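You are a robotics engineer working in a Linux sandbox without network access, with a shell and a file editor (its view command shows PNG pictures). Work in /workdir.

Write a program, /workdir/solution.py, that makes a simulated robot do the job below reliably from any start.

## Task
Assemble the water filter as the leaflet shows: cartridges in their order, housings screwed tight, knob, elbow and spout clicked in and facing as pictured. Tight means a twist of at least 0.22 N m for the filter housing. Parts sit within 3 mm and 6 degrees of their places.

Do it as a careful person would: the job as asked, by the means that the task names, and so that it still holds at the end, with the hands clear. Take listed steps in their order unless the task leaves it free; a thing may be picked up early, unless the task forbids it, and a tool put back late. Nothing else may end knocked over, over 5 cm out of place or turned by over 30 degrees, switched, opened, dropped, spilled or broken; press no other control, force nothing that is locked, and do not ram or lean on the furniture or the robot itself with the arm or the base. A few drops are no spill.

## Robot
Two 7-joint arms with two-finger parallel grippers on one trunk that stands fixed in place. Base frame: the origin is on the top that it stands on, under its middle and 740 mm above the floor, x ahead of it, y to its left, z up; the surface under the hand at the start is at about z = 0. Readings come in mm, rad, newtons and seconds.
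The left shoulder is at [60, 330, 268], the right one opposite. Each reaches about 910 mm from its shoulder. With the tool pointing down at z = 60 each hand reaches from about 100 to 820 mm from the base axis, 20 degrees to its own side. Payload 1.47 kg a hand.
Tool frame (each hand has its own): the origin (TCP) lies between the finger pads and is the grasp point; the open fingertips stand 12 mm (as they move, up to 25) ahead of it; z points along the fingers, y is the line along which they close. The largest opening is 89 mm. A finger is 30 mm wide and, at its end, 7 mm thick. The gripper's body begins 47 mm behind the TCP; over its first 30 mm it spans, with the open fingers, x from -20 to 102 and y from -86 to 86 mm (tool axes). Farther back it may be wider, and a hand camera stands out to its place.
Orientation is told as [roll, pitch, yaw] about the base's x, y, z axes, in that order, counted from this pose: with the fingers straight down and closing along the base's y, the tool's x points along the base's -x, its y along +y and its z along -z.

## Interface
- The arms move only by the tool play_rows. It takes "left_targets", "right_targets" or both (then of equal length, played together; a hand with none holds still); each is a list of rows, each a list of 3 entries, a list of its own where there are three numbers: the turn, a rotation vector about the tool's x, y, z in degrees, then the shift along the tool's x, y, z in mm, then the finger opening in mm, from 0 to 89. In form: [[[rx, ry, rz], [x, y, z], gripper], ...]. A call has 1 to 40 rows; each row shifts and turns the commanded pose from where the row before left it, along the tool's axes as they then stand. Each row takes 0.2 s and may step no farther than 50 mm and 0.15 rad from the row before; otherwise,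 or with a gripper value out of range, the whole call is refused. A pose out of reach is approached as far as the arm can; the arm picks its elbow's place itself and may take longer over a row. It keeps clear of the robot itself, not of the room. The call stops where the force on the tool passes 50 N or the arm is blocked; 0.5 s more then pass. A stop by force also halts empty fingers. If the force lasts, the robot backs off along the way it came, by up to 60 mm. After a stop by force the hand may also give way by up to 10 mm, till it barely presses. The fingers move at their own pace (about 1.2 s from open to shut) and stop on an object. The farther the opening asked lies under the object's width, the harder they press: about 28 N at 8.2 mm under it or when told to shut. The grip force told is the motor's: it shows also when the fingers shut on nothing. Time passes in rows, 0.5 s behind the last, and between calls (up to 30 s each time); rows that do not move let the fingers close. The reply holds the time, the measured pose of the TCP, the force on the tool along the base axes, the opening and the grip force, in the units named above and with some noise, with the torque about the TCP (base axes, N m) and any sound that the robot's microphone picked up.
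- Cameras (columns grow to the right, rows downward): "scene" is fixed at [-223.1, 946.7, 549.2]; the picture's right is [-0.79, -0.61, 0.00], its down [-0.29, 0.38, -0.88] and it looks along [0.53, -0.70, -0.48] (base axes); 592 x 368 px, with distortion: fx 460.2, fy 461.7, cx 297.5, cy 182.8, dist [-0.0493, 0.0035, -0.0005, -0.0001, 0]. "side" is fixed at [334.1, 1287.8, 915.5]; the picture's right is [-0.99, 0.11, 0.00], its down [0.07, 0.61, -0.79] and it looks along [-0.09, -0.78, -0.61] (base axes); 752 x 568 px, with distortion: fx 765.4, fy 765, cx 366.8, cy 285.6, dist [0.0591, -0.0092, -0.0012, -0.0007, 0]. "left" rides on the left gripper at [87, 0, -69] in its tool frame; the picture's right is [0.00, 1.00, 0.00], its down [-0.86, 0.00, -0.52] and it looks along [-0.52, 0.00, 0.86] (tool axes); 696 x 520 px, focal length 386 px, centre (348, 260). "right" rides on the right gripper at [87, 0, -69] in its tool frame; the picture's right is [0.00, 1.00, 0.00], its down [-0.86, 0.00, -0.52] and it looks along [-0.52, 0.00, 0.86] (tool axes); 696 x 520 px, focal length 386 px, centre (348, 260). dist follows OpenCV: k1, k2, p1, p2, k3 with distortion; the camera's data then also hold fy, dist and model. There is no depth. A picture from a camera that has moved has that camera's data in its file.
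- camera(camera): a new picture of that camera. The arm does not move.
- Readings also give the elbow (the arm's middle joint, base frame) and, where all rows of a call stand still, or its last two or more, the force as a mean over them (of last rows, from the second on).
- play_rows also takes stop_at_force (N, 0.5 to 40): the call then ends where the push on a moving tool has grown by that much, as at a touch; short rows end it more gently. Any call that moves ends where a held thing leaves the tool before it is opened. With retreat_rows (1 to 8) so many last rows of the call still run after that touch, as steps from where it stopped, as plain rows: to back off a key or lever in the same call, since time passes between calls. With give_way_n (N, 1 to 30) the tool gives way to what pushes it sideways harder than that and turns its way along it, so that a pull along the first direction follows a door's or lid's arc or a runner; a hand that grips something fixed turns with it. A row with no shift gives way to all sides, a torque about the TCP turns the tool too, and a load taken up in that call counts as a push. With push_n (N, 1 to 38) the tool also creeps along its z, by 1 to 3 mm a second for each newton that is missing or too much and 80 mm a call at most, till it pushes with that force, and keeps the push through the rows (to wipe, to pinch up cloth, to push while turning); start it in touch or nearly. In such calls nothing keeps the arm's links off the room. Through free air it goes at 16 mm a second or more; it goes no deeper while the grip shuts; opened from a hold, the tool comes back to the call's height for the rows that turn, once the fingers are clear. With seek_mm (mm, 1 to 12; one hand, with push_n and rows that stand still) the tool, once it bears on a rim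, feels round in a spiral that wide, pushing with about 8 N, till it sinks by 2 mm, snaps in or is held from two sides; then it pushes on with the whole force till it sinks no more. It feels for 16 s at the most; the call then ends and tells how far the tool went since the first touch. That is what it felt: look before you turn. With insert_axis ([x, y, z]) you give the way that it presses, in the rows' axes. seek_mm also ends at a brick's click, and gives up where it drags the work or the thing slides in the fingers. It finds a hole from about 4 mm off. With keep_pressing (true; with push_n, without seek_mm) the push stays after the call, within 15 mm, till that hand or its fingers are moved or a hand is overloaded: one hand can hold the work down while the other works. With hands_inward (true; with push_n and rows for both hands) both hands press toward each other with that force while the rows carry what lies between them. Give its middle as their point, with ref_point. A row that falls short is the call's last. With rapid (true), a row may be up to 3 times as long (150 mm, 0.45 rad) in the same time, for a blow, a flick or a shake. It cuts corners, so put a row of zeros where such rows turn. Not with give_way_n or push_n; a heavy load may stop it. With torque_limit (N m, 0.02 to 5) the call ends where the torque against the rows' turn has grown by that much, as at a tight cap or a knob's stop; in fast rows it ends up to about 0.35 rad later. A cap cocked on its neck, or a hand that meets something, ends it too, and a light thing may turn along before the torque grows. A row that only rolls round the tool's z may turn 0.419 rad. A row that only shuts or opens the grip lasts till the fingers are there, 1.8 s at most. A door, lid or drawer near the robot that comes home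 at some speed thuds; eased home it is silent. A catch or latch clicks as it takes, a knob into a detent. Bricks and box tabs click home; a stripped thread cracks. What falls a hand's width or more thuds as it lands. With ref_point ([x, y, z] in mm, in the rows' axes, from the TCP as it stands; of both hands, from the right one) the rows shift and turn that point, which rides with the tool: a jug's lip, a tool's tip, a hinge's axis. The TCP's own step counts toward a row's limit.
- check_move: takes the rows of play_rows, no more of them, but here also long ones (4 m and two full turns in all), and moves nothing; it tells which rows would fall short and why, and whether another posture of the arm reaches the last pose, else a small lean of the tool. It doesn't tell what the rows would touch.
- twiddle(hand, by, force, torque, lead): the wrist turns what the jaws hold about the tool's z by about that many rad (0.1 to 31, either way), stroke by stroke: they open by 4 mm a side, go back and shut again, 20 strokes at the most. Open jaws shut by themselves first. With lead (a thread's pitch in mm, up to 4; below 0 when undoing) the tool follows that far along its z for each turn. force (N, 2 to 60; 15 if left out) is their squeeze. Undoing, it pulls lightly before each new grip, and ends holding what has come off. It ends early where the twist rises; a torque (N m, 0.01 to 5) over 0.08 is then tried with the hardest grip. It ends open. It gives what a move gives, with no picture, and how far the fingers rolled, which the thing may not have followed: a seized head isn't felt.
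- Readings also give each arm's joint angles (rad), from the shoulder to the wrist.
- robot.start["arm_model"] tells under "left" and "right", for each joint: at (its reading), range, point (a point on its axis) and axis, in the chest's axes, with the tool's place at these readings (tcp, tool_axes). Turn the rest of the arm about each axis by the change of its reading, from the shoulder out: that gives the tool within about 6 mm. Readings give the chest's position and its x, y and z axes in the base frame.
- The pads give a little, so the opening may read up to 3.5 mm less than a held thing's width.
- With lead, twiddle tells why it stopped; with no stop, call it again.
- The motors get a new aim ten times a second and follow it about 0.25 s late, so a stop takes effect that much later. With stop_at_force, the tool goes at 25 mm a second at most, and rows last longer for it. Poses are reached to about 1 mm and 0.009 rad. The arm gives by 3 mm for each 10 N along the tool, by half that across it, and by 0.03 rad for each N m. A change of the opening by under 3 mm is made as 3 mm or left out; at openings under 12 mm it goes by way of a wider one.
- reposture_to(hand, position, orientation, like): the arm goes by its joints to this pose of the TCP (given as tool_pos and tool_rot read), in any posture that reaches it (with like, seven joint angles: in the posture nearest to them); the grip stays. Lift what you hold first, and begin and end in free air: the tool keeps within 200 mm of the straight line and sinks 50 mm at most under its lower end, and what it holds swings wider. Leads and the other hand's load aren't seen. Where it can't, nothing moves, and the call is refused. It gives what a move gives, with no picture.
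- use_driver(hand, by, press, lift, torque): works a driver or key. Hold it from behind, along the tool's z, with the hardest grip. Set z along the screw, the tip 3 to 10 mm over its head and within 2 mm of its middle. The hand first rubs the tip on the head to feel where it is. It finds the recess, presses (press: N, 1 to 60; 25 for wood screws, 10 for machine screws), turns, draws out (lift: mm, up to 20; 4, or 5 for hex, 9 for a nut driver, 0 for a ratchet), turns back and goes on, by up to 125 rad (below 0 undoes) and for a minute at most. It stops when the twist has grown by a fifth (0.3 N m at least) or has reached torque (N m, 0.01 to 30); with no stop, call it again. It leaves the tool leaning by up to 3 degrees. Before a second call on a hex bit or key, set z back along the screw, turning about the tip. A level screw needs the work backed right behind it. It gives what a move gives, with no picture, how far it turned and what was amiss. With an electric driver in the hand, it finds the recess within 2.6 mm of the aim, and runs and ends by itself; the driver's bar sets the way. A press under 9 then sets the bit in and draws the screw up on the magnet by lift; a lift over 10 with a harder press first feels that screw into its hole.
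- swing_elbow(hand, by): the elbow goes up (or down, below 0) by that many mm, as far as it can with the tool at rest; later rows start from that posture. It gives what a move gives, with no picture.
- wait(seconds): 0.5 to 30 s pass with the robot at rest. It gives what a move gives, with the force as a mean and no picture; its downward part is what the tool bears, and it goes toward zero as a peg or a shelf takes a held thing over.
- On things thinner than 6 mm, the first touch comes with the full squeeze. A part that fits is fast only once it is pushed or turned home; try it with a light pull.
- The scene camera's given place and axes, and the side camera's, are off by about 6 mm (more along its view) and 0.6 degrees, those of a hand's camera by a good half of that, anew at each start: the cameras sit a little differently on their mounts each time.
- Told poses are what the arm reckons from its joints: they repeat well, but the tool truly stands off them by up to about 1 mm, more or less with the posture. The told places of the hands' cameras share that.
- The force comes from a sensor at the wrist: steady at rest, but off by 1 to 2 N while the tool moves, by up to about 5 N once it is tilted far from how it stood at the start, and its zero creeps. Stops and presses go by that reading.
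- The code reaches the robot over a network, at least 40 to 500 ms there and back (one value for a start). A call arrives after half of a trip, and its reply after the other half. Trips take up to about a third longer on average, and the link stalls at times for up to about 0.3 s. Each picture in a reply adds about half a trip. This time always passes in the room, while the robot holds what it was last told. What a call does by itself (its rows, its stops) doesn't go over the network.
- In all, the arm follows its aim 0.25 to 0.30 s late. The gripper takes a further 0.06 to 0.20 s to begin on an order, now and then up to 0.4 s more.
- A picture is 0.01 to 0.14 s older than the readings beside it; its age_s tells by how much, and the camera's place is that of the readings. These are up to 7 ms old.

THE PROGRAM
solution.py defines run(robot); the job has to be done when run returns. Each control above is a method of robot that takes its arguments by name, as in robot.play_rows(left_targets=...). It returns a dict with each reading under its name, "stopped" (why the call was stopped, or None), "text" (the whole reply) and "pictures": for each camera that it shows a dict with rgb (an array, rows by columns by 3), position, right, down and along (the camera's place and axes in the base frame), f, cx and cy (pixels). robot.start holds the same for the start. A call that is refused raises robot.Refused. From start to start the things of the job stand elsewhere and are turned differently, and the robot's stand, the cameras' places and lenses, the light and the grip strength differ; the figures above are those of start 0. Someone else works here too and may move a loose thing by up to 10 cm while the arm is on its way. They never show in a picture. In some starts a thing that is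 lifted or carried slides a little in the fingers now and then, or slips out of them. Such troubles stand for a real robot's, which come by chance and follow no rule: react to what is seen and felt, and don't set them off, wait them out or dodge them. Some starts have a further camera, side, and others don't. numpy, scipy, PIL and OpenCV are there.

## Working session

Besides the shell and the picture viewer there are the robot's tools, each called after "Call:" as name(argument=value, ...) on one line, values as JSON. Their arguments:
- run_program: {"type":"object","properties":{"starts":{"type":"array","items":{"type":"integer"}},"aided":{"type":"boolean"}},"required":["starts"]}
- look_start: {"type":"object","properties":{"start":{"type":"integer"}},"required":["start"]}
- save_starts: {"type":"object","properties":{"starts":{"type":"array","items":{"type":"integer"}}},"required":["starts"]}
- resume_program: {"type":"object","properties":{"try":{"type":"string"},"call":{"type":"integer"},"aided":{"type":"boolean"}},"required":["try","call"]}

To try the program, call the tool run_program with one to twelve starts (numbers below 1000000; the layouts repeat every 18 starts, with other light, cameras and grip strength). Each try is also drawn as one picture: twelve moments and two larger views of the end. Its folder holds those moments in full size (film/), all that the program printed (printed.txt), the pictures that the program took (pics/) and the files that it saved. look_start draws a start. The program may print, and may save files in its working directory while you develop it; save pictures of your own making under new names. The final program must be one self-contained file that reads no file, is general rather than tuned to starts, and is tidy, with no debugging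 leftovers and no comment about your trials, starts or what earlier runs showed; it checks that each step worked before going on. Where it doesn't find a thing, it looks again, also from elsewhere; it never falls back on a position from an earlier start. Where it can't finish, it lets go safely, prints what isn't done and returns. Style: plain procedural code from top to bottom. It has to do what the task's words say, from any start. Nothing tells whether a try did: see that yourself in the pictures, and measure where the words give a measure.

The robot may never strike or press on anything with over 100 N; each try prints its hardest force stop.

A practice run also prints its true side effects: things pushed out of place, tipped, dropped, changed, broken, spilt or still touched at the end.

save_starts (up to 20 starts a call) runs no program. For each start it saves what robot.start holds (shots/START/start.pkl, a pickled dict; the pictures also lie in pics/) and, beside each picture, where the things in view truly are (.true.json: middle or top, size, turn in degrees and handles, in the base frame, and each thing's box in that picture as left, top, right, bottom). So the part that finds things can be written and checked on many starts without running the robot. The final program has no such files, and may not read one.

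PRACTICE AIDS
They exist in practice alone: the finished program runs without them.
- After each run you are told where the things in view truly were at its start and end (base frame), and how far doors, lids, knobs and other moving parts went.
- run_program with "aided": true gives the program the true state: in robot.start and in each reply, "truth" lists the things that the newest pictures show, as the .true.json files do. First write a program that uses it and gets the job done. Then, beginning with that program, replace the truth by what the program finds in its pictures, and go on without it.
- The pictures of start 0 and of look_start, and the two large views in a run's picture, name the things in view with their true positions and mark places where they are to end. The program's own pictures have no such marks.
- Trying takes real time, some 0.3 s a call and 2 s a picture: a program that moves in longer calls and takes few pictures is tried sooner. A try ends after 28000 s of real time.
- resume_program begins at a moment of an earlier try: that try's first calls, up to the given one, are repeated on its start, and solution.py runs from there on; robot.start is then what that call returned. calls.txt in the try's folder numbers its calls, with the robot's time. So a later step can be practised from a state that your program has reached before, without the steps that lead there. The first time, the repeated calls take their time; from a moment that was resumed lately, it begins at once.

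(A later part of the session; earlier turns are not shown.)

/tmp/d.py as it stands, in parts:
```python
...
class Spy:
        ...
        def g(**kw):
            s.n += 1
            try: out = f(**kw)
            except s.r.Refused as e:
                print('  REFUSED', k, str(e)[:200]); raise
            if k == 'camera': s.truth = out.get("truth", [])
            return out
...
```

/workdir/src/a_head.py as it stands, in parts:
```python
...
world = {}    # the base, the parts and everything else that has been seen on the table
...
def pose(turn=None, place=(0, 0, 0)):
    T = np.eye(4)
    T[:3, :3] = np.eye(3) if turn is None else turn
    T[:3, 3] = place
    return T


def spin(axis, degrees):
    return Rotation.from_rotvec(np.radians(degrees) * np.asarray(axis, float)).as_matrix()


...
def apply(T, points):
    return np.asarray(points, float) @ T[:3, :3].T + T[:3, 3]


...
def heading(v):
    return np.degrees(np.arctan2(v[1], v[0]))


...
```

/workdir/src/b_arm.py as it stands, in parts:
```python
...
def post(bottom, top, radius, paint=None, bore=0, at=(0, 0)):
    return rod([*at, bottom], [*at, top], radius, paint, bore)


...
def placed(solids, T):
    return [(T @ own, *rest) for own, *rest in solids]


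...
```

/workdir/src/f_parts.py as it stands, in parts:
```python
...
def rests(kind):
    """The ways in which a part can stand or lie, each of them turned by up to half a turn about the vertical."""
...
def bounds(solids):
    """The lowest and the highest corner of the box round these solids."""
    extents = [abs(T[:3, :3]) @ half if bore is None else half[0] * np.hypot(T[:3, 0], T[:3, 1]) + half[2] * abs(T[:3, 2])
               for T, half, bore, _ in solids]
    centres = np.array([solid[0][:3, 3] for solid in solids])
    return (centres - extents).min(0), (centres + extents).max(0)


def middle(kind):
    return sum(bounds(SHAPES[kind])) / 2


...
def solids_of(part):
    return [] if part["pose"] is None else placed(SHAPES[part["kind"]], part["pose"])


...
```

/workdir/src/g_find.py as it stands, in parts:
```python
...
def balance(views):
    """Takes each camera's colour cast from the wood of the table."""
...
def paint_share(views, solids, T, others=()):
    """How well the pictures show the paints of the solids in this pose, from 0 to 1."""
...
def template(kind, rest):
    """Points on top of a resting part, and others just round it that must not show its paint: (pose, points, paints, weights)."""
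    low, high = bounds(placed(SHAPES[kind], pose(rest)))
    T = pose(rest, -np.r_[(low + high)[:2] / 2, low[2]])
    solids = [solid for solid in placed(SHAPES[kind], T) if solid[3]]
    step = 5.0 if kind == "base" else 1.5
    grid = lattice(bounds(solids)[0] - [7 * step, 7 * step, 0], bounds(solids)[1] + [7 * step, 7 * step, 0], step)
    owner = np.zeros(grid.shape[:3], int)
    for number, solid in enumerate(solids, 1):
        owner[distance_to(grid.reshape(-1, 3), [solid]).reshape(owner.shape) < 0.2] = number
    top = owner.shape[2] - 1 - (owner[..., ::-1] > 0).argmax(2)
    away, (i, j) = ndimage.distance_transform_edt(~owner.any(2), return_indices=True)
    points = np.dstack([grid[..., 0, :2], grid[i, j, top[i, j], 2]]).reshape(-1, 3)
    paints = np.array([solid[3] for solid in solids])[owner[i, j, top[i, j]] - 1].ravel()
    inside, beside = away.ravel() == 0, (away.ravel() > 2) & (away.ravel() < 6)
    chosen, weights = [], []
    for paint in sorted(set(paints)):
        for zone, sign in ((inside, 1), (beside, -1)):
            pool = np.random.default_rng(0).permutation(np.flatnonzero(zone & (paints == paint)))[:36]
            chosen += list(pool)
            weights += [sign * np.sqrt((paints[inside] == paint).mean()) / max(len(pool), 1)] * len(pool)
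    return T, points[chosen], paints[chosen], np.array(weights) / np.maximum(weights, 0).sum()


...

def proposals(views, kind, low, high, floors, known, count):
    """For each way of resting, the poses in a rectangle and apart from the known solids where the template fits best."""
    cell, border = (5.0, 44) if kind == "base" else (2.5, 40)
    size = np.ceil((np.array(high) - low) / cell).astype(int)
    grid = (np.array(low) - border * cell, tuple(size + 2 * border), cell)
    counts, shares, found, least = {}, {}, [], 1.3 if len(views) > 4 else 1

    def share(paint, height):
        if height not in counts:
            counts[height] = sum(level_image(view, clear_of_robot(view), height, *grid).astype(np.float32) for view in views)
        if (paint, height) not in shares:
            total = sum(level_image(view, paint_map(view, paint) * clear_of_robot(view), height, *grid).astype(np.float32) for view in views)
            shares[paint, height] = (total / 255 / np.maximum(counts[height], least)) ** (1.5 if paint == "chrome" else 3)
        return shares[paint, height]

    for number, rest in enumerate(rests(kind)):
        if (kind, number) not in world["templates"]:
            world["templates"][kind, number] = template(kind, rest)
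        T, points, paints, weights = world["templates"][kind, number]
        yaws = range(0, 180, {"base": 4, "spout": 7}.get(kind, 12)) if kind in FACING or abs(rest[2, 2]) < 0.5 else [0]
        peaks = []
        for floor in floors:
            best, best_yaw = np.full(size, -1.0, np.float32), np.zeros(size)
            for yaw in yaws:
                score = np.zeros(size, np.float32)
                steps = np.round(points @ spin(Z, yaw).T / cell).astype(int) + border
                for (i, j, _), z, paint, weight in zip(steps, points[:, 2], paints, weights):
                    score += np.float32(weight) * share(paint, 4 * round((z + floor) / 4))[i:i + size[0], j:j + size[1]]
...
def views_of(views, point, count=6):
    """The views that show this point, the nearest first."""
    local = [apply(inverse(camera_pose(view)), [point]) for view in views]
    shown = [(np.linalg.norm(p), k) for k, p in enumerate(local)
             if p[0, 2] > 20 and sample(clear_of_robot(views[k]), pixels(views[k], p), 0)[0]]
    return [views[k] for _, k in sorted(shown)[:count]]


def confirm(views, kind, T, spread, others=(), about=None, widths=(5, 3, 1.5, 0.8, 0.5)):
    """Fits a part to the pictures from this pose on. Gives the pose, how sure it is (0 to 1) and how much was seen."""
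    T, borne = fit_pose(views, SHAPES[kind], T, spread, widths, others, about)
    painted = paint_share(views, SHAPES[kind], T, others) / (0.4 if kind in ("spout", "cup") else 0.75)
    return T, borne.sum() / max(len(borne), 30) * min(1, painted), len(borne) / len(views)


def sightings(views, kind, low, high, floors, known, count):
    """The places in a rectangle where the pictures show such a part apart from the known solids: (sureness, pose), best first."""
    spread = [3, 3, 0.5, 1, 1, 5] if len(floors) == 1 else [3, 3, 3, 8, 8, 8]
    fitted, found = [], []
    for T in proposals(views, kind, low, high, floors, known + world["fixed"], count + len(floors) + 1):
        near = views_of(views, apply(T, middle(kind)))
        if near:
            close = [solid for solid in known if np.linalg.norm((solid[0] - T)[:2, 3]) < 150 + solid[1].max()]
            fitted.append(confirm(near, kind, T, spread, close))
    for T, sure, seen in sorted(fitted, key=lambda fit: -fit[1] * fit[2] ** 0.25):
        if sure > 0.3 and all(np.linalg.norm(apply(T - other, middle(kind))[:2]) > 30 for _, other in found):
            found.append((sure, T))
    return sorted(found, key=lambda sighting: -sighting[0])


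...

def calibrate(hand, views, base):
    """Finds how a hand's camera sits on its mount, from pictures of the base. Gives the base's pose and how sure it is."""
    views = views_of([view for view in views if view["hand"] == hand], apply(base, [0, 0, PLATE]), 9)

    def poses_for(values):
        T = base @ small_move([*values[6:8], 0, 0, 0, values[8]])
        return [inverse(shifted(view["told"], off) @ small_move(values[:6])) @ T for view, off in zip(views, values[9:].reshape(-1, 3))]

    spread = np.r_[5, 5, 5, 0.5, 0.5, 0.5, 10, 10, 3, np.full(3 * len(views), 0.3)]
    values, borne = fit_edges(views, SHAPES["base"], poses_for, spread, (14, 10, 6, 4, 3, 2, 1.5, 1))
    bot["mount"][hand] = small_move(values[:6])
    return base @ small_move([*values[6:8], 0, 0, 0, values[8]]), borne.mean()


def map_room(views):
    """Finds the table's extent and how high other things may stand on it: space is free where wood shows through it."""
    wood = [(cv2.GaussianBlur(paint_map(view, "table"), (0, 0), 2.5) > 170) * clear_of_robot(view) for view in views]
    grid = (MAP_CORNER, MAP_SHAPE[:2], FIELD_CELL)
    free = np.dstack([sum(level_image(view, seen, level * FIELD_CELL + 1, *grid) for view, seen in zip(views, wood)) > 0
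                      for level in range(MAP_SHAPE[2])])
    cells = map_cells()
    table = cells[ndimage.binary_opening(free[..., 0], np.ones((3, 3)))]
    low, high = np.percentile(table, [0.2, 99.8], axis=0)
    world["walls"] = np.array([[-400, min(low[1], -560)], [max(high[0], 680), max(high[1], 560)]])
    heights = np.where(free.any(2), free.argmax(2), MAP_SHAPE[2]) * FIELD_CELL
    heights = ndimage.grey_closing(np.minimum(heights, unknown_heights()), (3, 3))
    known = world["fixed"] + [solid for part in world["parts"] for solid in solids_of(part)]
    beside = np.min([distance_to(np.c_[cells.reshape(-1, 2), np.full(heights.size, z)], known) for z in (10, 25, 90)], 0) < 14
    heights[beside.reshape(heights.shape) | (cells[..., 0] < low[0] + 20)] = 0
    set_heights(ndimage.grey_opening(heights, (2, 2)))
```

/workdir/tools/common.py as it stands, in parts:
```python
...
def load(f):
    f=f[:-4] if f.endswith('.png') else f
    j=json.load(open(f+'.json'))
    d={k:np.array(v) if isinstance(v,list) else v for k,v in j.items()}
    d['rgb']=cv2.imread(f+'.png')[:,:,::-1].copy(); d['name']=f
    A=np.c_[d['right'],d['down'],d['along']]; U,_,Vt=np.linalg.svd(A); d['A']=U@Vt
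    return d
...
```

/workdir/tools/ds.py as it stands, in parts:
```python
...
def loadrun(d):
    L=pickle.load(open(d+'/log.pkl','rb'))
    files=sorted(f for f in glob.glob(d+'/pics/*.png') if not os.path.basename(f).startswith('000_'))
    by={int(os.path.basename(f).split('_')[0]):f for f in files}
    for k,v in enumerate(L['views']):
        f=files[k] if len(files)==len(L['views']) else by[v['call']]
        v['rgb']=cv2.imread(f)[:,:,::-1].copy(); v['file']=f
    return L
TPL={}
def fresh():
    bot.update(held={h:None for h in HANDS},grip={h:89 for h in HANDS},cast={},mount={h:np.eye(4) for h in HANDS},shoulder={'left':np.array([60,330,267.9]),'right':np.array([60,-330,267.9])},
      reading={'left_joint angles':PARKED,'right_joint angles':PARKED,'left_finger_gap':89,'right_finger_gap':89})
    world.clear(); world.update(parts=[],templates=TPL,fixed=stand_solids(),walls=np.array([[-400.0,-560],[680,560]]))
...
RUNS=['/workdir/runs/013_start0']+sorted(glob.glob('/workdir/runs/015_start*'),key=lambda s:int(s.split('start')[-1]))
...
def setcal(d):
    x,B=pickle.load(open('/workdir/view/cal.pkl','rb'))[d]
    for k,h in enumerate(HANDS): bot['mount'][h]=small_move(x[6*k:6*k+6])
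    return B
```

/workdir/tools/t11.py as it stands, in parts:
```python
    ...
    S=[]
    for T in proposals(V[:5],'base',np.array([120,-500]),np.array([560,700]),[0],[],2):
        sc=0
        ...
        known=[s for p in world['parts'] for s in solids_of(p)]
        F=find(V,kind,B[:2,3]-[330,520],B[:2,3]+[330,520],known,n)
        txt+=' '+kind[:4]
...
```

View /workdir/view/a1.png

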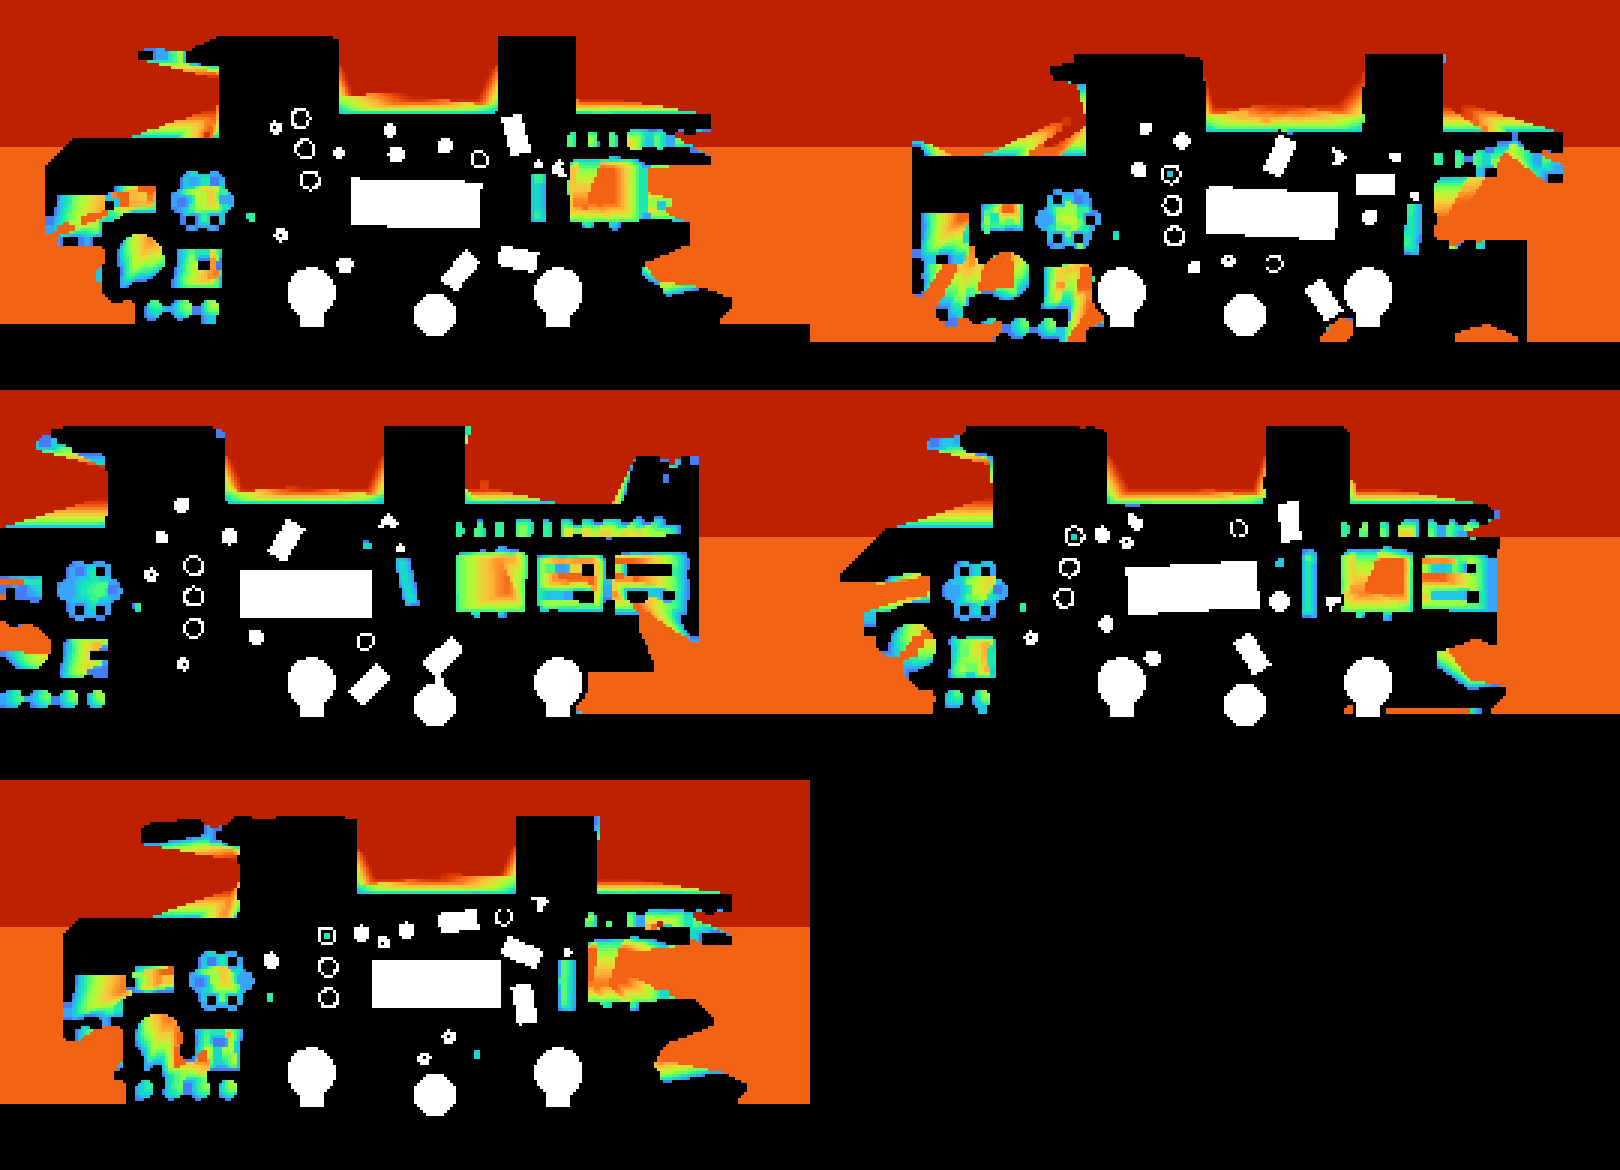

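```bash
cd /workdir && cat > /tmp/s.py <<'E'
exec(open('/workdir/tools/ds.py').read())
GT=pickle.load(open('view/gt.pkl','rb'))
for d,kind in ((RUNS[5],'knob'),(RUNS[7],'knob'),(RUNS[9],'knob'),(RUNS[7],'spout'),(RUNS[10],'spout'),(RUNS[10],'cup'),(RUNS[3],'cup')):
    L=loadrun(d); fresh(); B=setcal(d); V=[v for v in L['views'] if v['tag'] in('survey','cal')]; balance(V)
    G=[g[1] for g in GT[d] if g[0]==kind][0]
    P=proposals(V,kind,B[:2,3]-[330,520],B[:2,3]+[330,520],[10 if kind=='spout' else 0],placed(SHAPES['base'],B)+world['fixed'],12)
    W=views_of(V,apply(G,middle(kind)))
    print(d[-7:],kind,'gt',confirm(W,kind,G,[3,3,.5,1,1,5])[1:],paint_share(W,SHAPES[kind],G),len(P))
    for k,T in enumerate(P):
        if np.linalg.norm(apply(T-G,middle(kind)))<20: print('   ',k,apply(T-G,middle(kind)),np.round(T[2,2]),round(heading(T[:3,0])-heading(G[:3,0])),confirm(W,kind,T,[3,3,.5,1,1,5])[1:])
T,p,pa,w=TPL['knob',0]
for q in set(pa): print(q,w[(pa==q)&(w>0)].sum(),w[(pa==q)&(w<0)].sum(),p[(pa==q)&(w>0)][:,2].mean())
E
python /tmp/s.py | sed 's/np.float64//g'
```

```text
_start7 knob gt ((0.6122207022343823), 86.0) 0.5330345471521943 48
    0 [ 0.17 -0.37 -0.44] 1.0 0 ((0.5983497274878945), 86.0)
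    22 [ 0.17  2.13 -0.44] -1.0 0 ((0.29782507494925803), 52.0)
_start9 knob gt ((0.625647700157504), 70.0) 0.7045878545592994 44
    1 [ 0.49 -1.69 -0.4 ] 1.0 0 ((0.6044318843965018), 69.66666666666667)
start14 knob gt ((0.8316539004982523), 74.66666666666667) 0.6153045288912024 48
    20 [ 8.77  1.63 -0.4 ] -1.0 0 ((0.3279606814119807), 47.833333333333336)
_start9 spout gt ((0.6423865478303387), 85.33333333333333) 0.35278776547293716 72
    0 [-1.5  -0.77 -0.12] 1.0 -4 ((0.635671287095919), 85.33333333333333)
    37 [-6.5  -0.77 -0.12] 1.0 -352 ((0.4641127991246376), 89.0)
start15 spout gt ((0.644019155006113), 91.33333333333333) 0.3411221301453605 72
    3 [-7.95 -2.34 -0.22] 1.0 176 ((0.09075051744308128), 92.5)
    36 [-0.45  0.16 -0.22] 1.0 3 ((0.6315798447525459), 91.66666666666667)
start15 cup gt ((0.8683673469387755), 163.33333333333334) 0.7922875816993463 48
    0 [ 5.89  4.62 -0.47] 1.0 0 ((0.4624098867147271), 161.83333333333334)
    12 [-1.61 -0.38 -0.47] -1.0 0 ((0.9163398692810457), 127.5)
    29 [-4.11 -5.38 12.28] 0.0 96 ((0.324577861163227), 88.83333333333333)
    41 [-4.11 -5.38 12.28] 0.0 96 ((0.4268817204301075), 155.0)
_start4 cup gt ((0.7039922103213242), 171.16666666666666) 0.7871895424836594 48
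    1 [ 0.31 -0.25 -0.58] 1.0 0 ((0.6952288218111002), 171.16666666666666)
    12 [ 0.31 -0.25 -0.58] -1.0 0 ((0.8162031438935913), 137.83333333333334)
    31 [ 2.81  2.25 12.17] 0.0 168 ((0.2777777777777778), 96.0)
    43 [ 2.81  2.25 12.17] 0.0 168 ((0.2922279792746114), 160.83333333333334)
blue 0.325753242490532 0.0 19.700000000000006
metal 0.3661150379920359 0.0 19.700000000000006
glossy 0.30813171951743223 -0.30813171951743223 16.700000000000006
```

```bash
cd /workdir && python - <<'E'
s=open('src/g_find.py').read()
s=s.replace('''        for zone, sign in ((inside, 1), (beside, -1)):
            pool = np.random.default_rng(0).permutation(np.flatnonzero(zone & (paints == paint)))[:36]
            chosen += list(pool)
            weights += [sign * np.sqrt((paints[inside] == paint).mean()) / max(len(pool), 1)] * len(pool)
    return T, points[chosen], paints[chosen], np.array(weights) / np.maximum(weights, 0).sum()''','''        own = inside & (paints == paint)
        off = ndimage.distance_transform_edt(~own.reshape(away.shape)).ravel()
        for zone, sign in ((own, 1), (beside & (off < off[beside].min() + 4), -1)):
            pool = np.random.default_rng(0).permutation(np.flatnonzero(zone))[:36]
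            chosen += [(points[k], paint, sign * np.sqrt(own.sum()) / len(pool)) for k in pool]
    points, paints, weights = map(np.array, zip(*chosen))
    return T, points, paints, weights / np.maximum(weights, 0).sum()''')
s=s.replace("    chosen, weights = [], []\n","    chosen = []\n")
s=s.replace('''def proposals(views, kind, low, high, floors, known, count):''','''def proposals(views, kind, ways, low, high, floors, known, count):''')
s=s.replace('''    for number, rest in enumerate(rests(kind)):
        if (kind, number) not in world["templates"]:
            world["templates"][kind, number] = template(kind, rest)
        T, points, paints, weights = world["templates"][kind, number]
''','''    for rest in ways:
        if (kind, rest.tobytes()) not in world["templates"]:
            world["templates"][kind, rest.tobytes()] = template(kind, rest)
        T, points, paints, weights = world["templates"][kind, rest.tobytes()]
''')
old=s[s.index("def sightings"):s.index("def calibrate")]
new='''def apart(kind, T, other):
    return np.linalg.norm(apply(T - other, middle(kind))[:2]) > (45 if kind == "spout" else 22)


def sightings(views, kind, ways, low, high, floors, known, count):
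    """The places in a rectangle where the pictures show such a part apart from the known solids, as (sureness, pose)."""
    spread = [3, 3, 0.5, 1, 1, 5] if len(floors) == 1 else [3, 3, 3, 8, 8, 8]
    fitted, found = [], []
    for T in proposals(views, kind, ways, low, high, floors, known + world["fixed"], count + 3):
        near = views_of(views, apply(T, middle(kind)))
        close = [solid for solid in known if np.linalg.norm((solid[0] - T)[:2, 3]) < 150 + solid[1].max()]
        for yaw in ((0, -4, 4) if kind == "spout" else (0,)) if near else ():
            fit, sure, seen = confirm(near, kind, pose(spin(Z, yaw) @ T[:3, :3], T[:3, 3]), spread, close)
            fitted.append((fit, sure * (0.8 if len(near) == 1 and len(views) > 4 else 1), seen))
            if sure < 0.25:
                break
    for T, sure, seen in sorted(fitted, key=lambda fit: (0.25 - fit[1]) * fit[2]):
        if sure > 0.3 and all(apart(kind, T, other) for _, other in found):
            found.append((sure, T))
    return sorted(found, key=lambda sighting: -sighting[0])


def find(views, kind, low, high, known, count, like=None):
    """Up to so many sightings of a part: resting like this pose or, failing that, in any way and also on other things."""
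    found = []
    if like is not None:
        ways = [rest for rest in rests(kind) if any(abs(rest[2, 2] - T[2, 2]) < 0.6 for T in like)]
        found = sightings(views, kind, ways, low, high, [bounds(placed(SHAPES[kind], like[0]))[0][2]], known, count)[:count]
    if len(found) < count or found[-1][0] < 0.52:
        for sure, T in sightings(views, kind, rests(kind), low, high, [0, 11, PLATE], known, count):
            rivals = [k for k, (_, other) in enumerate(found) if not apart(kind, T, other)]
            if all(sure > found[k][0] + 0.1 for k in rivals):
                found = [sighting for k, sighting in enumerate(found) if k not in rivals] + [(sure - 0.1 * bool(like), T)]
    return sorted(found, key=lambda sighting: -sighting[0])[:count]


def as_laid_out(kind):
    """The poses, bar place and yaw, in which such parts are laid out for the job."""
    if kind == "elbow":
        return [pose(spin(X, 90), 8.5 * Z)]
    return [pose(None, {"ring": 11, "spout": 10}.get(kind, 0) * Z)] + [pose(ROLLED)] * (kind == "housing")


'''
s=s.replace(old,new)
s=s.replace('''    known = world["fixed"] + [solid for part in world["parts"] for solid in solids_of(part)]
    beside =''','''    known = world["fixed"] + [solid for part in world["parts"] for solid in solids_of(part)]
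    known += [post(0, 12, 30, at=part["pose"][:2, 3]) for part in world["parts"] if part["kind"] == "ring" and part["pose"] is not None]
    beside =''')
open('src/g_find.py','w').write(s)
s=open('tools/t11.py').read()
s=s.replace("proposals(V[:5],'base',","proposals(V[:5],'base',rests('base'),").replace("known,n)","known,n,as_laid_out(kind))")
open('tools/t11.py','w').write(s)
E
python tools/t11.py 0 2 > /tmp/a.txt & python tools/t11.py 1 2 | grep -v base; wait; grep -v base /tmp/a.txt
```

```text
 ring 0.93 0.92 0.92 hous 0.73 0.72 0.71 oran 0.96 blac 0.93 whit 0.98 elbo 0.72 cap 0.86 0.82 0.81 knob 0.60 cup 0.81 spou 0.63 10.2 1.0 [-400. -756.  740. 1028.]
 ring 0.88 0.87 0.85 hous 0.77 0.73 0.68 oran 0.91 blac 0.88 whit 0.69 elbo 0.72 cap 0.89 0.83 0.76 knob 0.67 cup 0.69 spou 0.67 7.8 0.9 [-400. -828.  692.  884.]
 ring 0.91 0.89 0.89 hous 0.75 0.74 0.65 oran 0.81 blac 0.78 whit 0.95 elbo 0.74 cap 0.94 0.77 0.73 knob 0.53 cup 0.77 spou 0.64 8.1 0.9 [-400. -700.  740. 1156.]
 ring 0.96 0.96 0.95 hous 0.71 0.69 0.59 oran 0.94 blac 0.64 whit 0.66 elbo 0.70 cap 0.78 0.74 0.73 knob 0.63 cup 0.74 spou 0.62 8.8 1.0 [-400. -668.  740. 1044.]
 ring 0.96 0.94 0.94 hous 0.80 0.80 0.79 oran 0.96 blac 0.98 whit 0.89 elbo 0.77 cap 0.98 0.95 0.91 knob 0.83 cup 0.85 spou 0.68 9.1 1.0 [-400. -796.  740.  988.]
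 ring 0.97 0.96 0.95 hous 0.80 0.79 0.79 oran 0.91 blac 0.97 whit 0.93 elbo 0.80 cap 0.94 0.94 0.86 knob 0.69 cup 0.87 spou 0.67 10.8 0.9 [-400.   -665.78  692.   1092.  ]
 ring 0.94 0.94 0.92 hous 0.79 0.73 0.70 oran 0.95 blac 0.97 whit 0.85 elbo 0.69 cap 0.89 0.89 0.84 knob 0.60 cup 0.85 spou 0.67 7.8 0.9 [-400. -772.  740. 1020.]
 ring 0.93 0.93 0.90 hous 0.73 0.72 0.62 oran 0.90 blac 0.99 whit 0.91 elbo 0.77 cap 0.88 0.85 0.85 knob 0.67 cup 0.83 spou 0.75 7.8 0.9 [-400. -660.  740. 1036.]
 ring 0.93 0.93 0.89 hous 0.80 0.72 0.68 oran 0.93 blac 0.97 whit 0.90 elbo 0.83 cap 0.93 0.92 0.90 knob 0.63 cup 0.86 spou 0.65 8.1 0.9 [-400. -676.  740. 1044.]
 ring 0.92 0.89 0.86 hous 0.78 0.68 0.66 oran 0.95 blac 0.93 whit 0.83 elbo 0.62 cap 0.94 0.79 0.21! knob 0.65 cup 0.74 spou 0.58 13.5 1.0 [-400. -660.  740. 1052.]
 ring 0.89 0.89 0.82 hous 0.83 0.68~ 0.60 oran 0.84 blac 0.72 whit 0.76 elbo 0.75 cap 0.84 0.83 0.73 knob 0.62 cup 0.86~ spou 0.47 17.0 0.9 [-400. -684.  740. 1156.]
```

```bash
cd /workdir && grep -h -i -E "twiddle|heard|rolled|stroke|sank|felt" runs/0*/printed.txt | cut -c1-420 | sort | uniq | head -30; grep -n "push_n\|twiddle" dev/e*.py | cut -c1-260 | head -20
```

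```text
       ['fingers rolled: 0.0', 'strokes: 2', 'stopped: the twist at the wrist rose to the torque asked for']
       ['fingers rolled: 18.588', 'strokes: 8', 'stopped: the twist at the wrist rose to the torque asked for']
       ['heard: pop', 'stopped in row 3 (right hand): the torque grew by the amount asked']
       ['heard: snap', 'stopped in row 12 (right hand): the force on the tool changed by as much as was asked']
       ['heard: snap']
       ['heard: thud', 'stopped in row 5 (right hand): the held thing left the tool']
       ['the left tool went since the first touch: [-0.9, 0.7, -12.3]', 'heard: snap', 'stopped in row 2 (left hand): it sank and bears again, or is held from two sides']
twiddle   t=323 p=[264.9, 295.5, 130.7] rot=[  0.1  -0.3 138.4] F=[-0.5, 0.1, 0.1] T=[-0.01, -0.07, -0.01] gap=75.2 gf=0.0
twiddle   t=336 p=[265.1, 295.4, 130.7] rot=[  0.1  -0.4 138.9] F=[-0.5, 0.0, 0.0] T=[0.01, -0.07, 0.0] gap=74.4 gf=0.0
dev/e10.py:89:    near(h,s+[0,0,79],tag=None); play(h,still(h,2),push_n=22,seek_mm=3); show('seek',h); pic(h,'k3')
dev/e6.py:24:    play(h,still(h,5),push_n=15); show('push',h); pic(h,'c4','cartridge')
dev/e6.py:31:    play(h,still(h,5),push_n=15); show('push',h); pic(h,'d4','cap')
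dev/e8.py:20:        S['r']=robot.twiddle(hand=h,by=20,force=20,torque=0.3,lead=3); S['cmd'][h]=pose(h); S['gap'][h]=S['r'][h+'_finger_gap']; show('twiddle',h); pic(h,f'hA{k}','housing')
```

```bash
cd /workdir && for f in runs/008* runs/009* runs/010* runs/011*; do [ -f $f/printed.txt ] && echo "== $f" && grep -E -A1 "^(twiddle|seek|push|touch|tight|stroke|snap|press)" $f/printed.txt | grep -v '^--' | cut -c1-170 | head -24; done; sed -n 10,45p dev/e8.py | cut -c1-240
```

```text
== runs/008_start0
== runs/008_start1
== runs/008_start18
== runs/008_start2
== runs/009_start0
twiddle   t=323 p=[264.9, 295.5, 130.7] rot=[  0.1  -0.3 138.4] F=[-0.5, 0.1, 0.1] T=[-0.01, -0.07, -0.01] gap=75.2 gf=0.0
       ['fingers rolled: 18.588', 'strokes: 8', 'stopped: the twist at the wrist rose to the torque asked for']
twiddle   t=336 p=[265.1, 295.4, 130.7] rot=[  0.1  -0.4 138.9] F=[-0.5, 0.0, 0.0] T=[0.01, -0.07, 0.0] gap=74.4 gf=0.0
       ['fingers rolled: 0.0', 'strokes: 2', 'stopped: the twist at the wrist rose to the torque asked for']
== runs/010_start0
== runs/010_start18
== runs/010_start36
== runs/010_start54
== runs/011_start0
seek      t=95 p=[205.4, 171.8, 65.0] rot=[ -0.2   0.2 176.4] F=[0.2, -0.3, 0.9] T=[0.0, -0.04, 0.01] gap=25.2 gf=27.6
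       ['the left tool went since the first touch: [-0.9, 0.7, -12.3]', 'heard: snap', 'stopped in row 2 (left hand): it sank and bears again, or is held from two sides']
== runs/011_start18
== runs/011_start36
    near(h,p+[0,0,100],Q); pic(h,'h2','housing')
    near(h,p+[0,0,8],step=20); pic(h,'h3','housing'); rel(h,[0,0,-16],2,stop_at_force=3); pic(h,'h4','housing')
    grip(h,70); rel(h,-Q[:,2]*50+[0,0,40],20); r=pic(h,'h5','housing',foot)
    R=ori(-93)
    near(h,foot+[0,-40,190],tag=None); near(h,foot+[0,0,150],R); r=pic(h,'h6','housing',foot)
    t=min([t for t in r['truth'] if 'housing' in t['name']],key=lambda t:np.linalg.norm(np.array(t['centre'])-foot)); foot[:2]=t['centre'][:2]
    guide(h,foot+[0,0,93]); grip(h,40); pic(h,'h7','housing')
    rel(h,[0,0,10],3,tag=None); hop(h,NECK[0]+[0,0,240],R,240); guide(h,NECK[0]+[0,0,222]); pic(h,'h8','housing')
    rel(h,[0,0,-100],4,stop_at_force=3); pic(h,'h9','housing')
    for k in range(2):
        S['r']=robot.twiddle(hand=h,by=20,force=20,torque=0.3,lead=3); S['cmd'][h]=pose(h); S['gap'][h]=S['r'][h+'_finger_gap']; show('twiddle',h); pic(h,f'hA{k}','housing')
```

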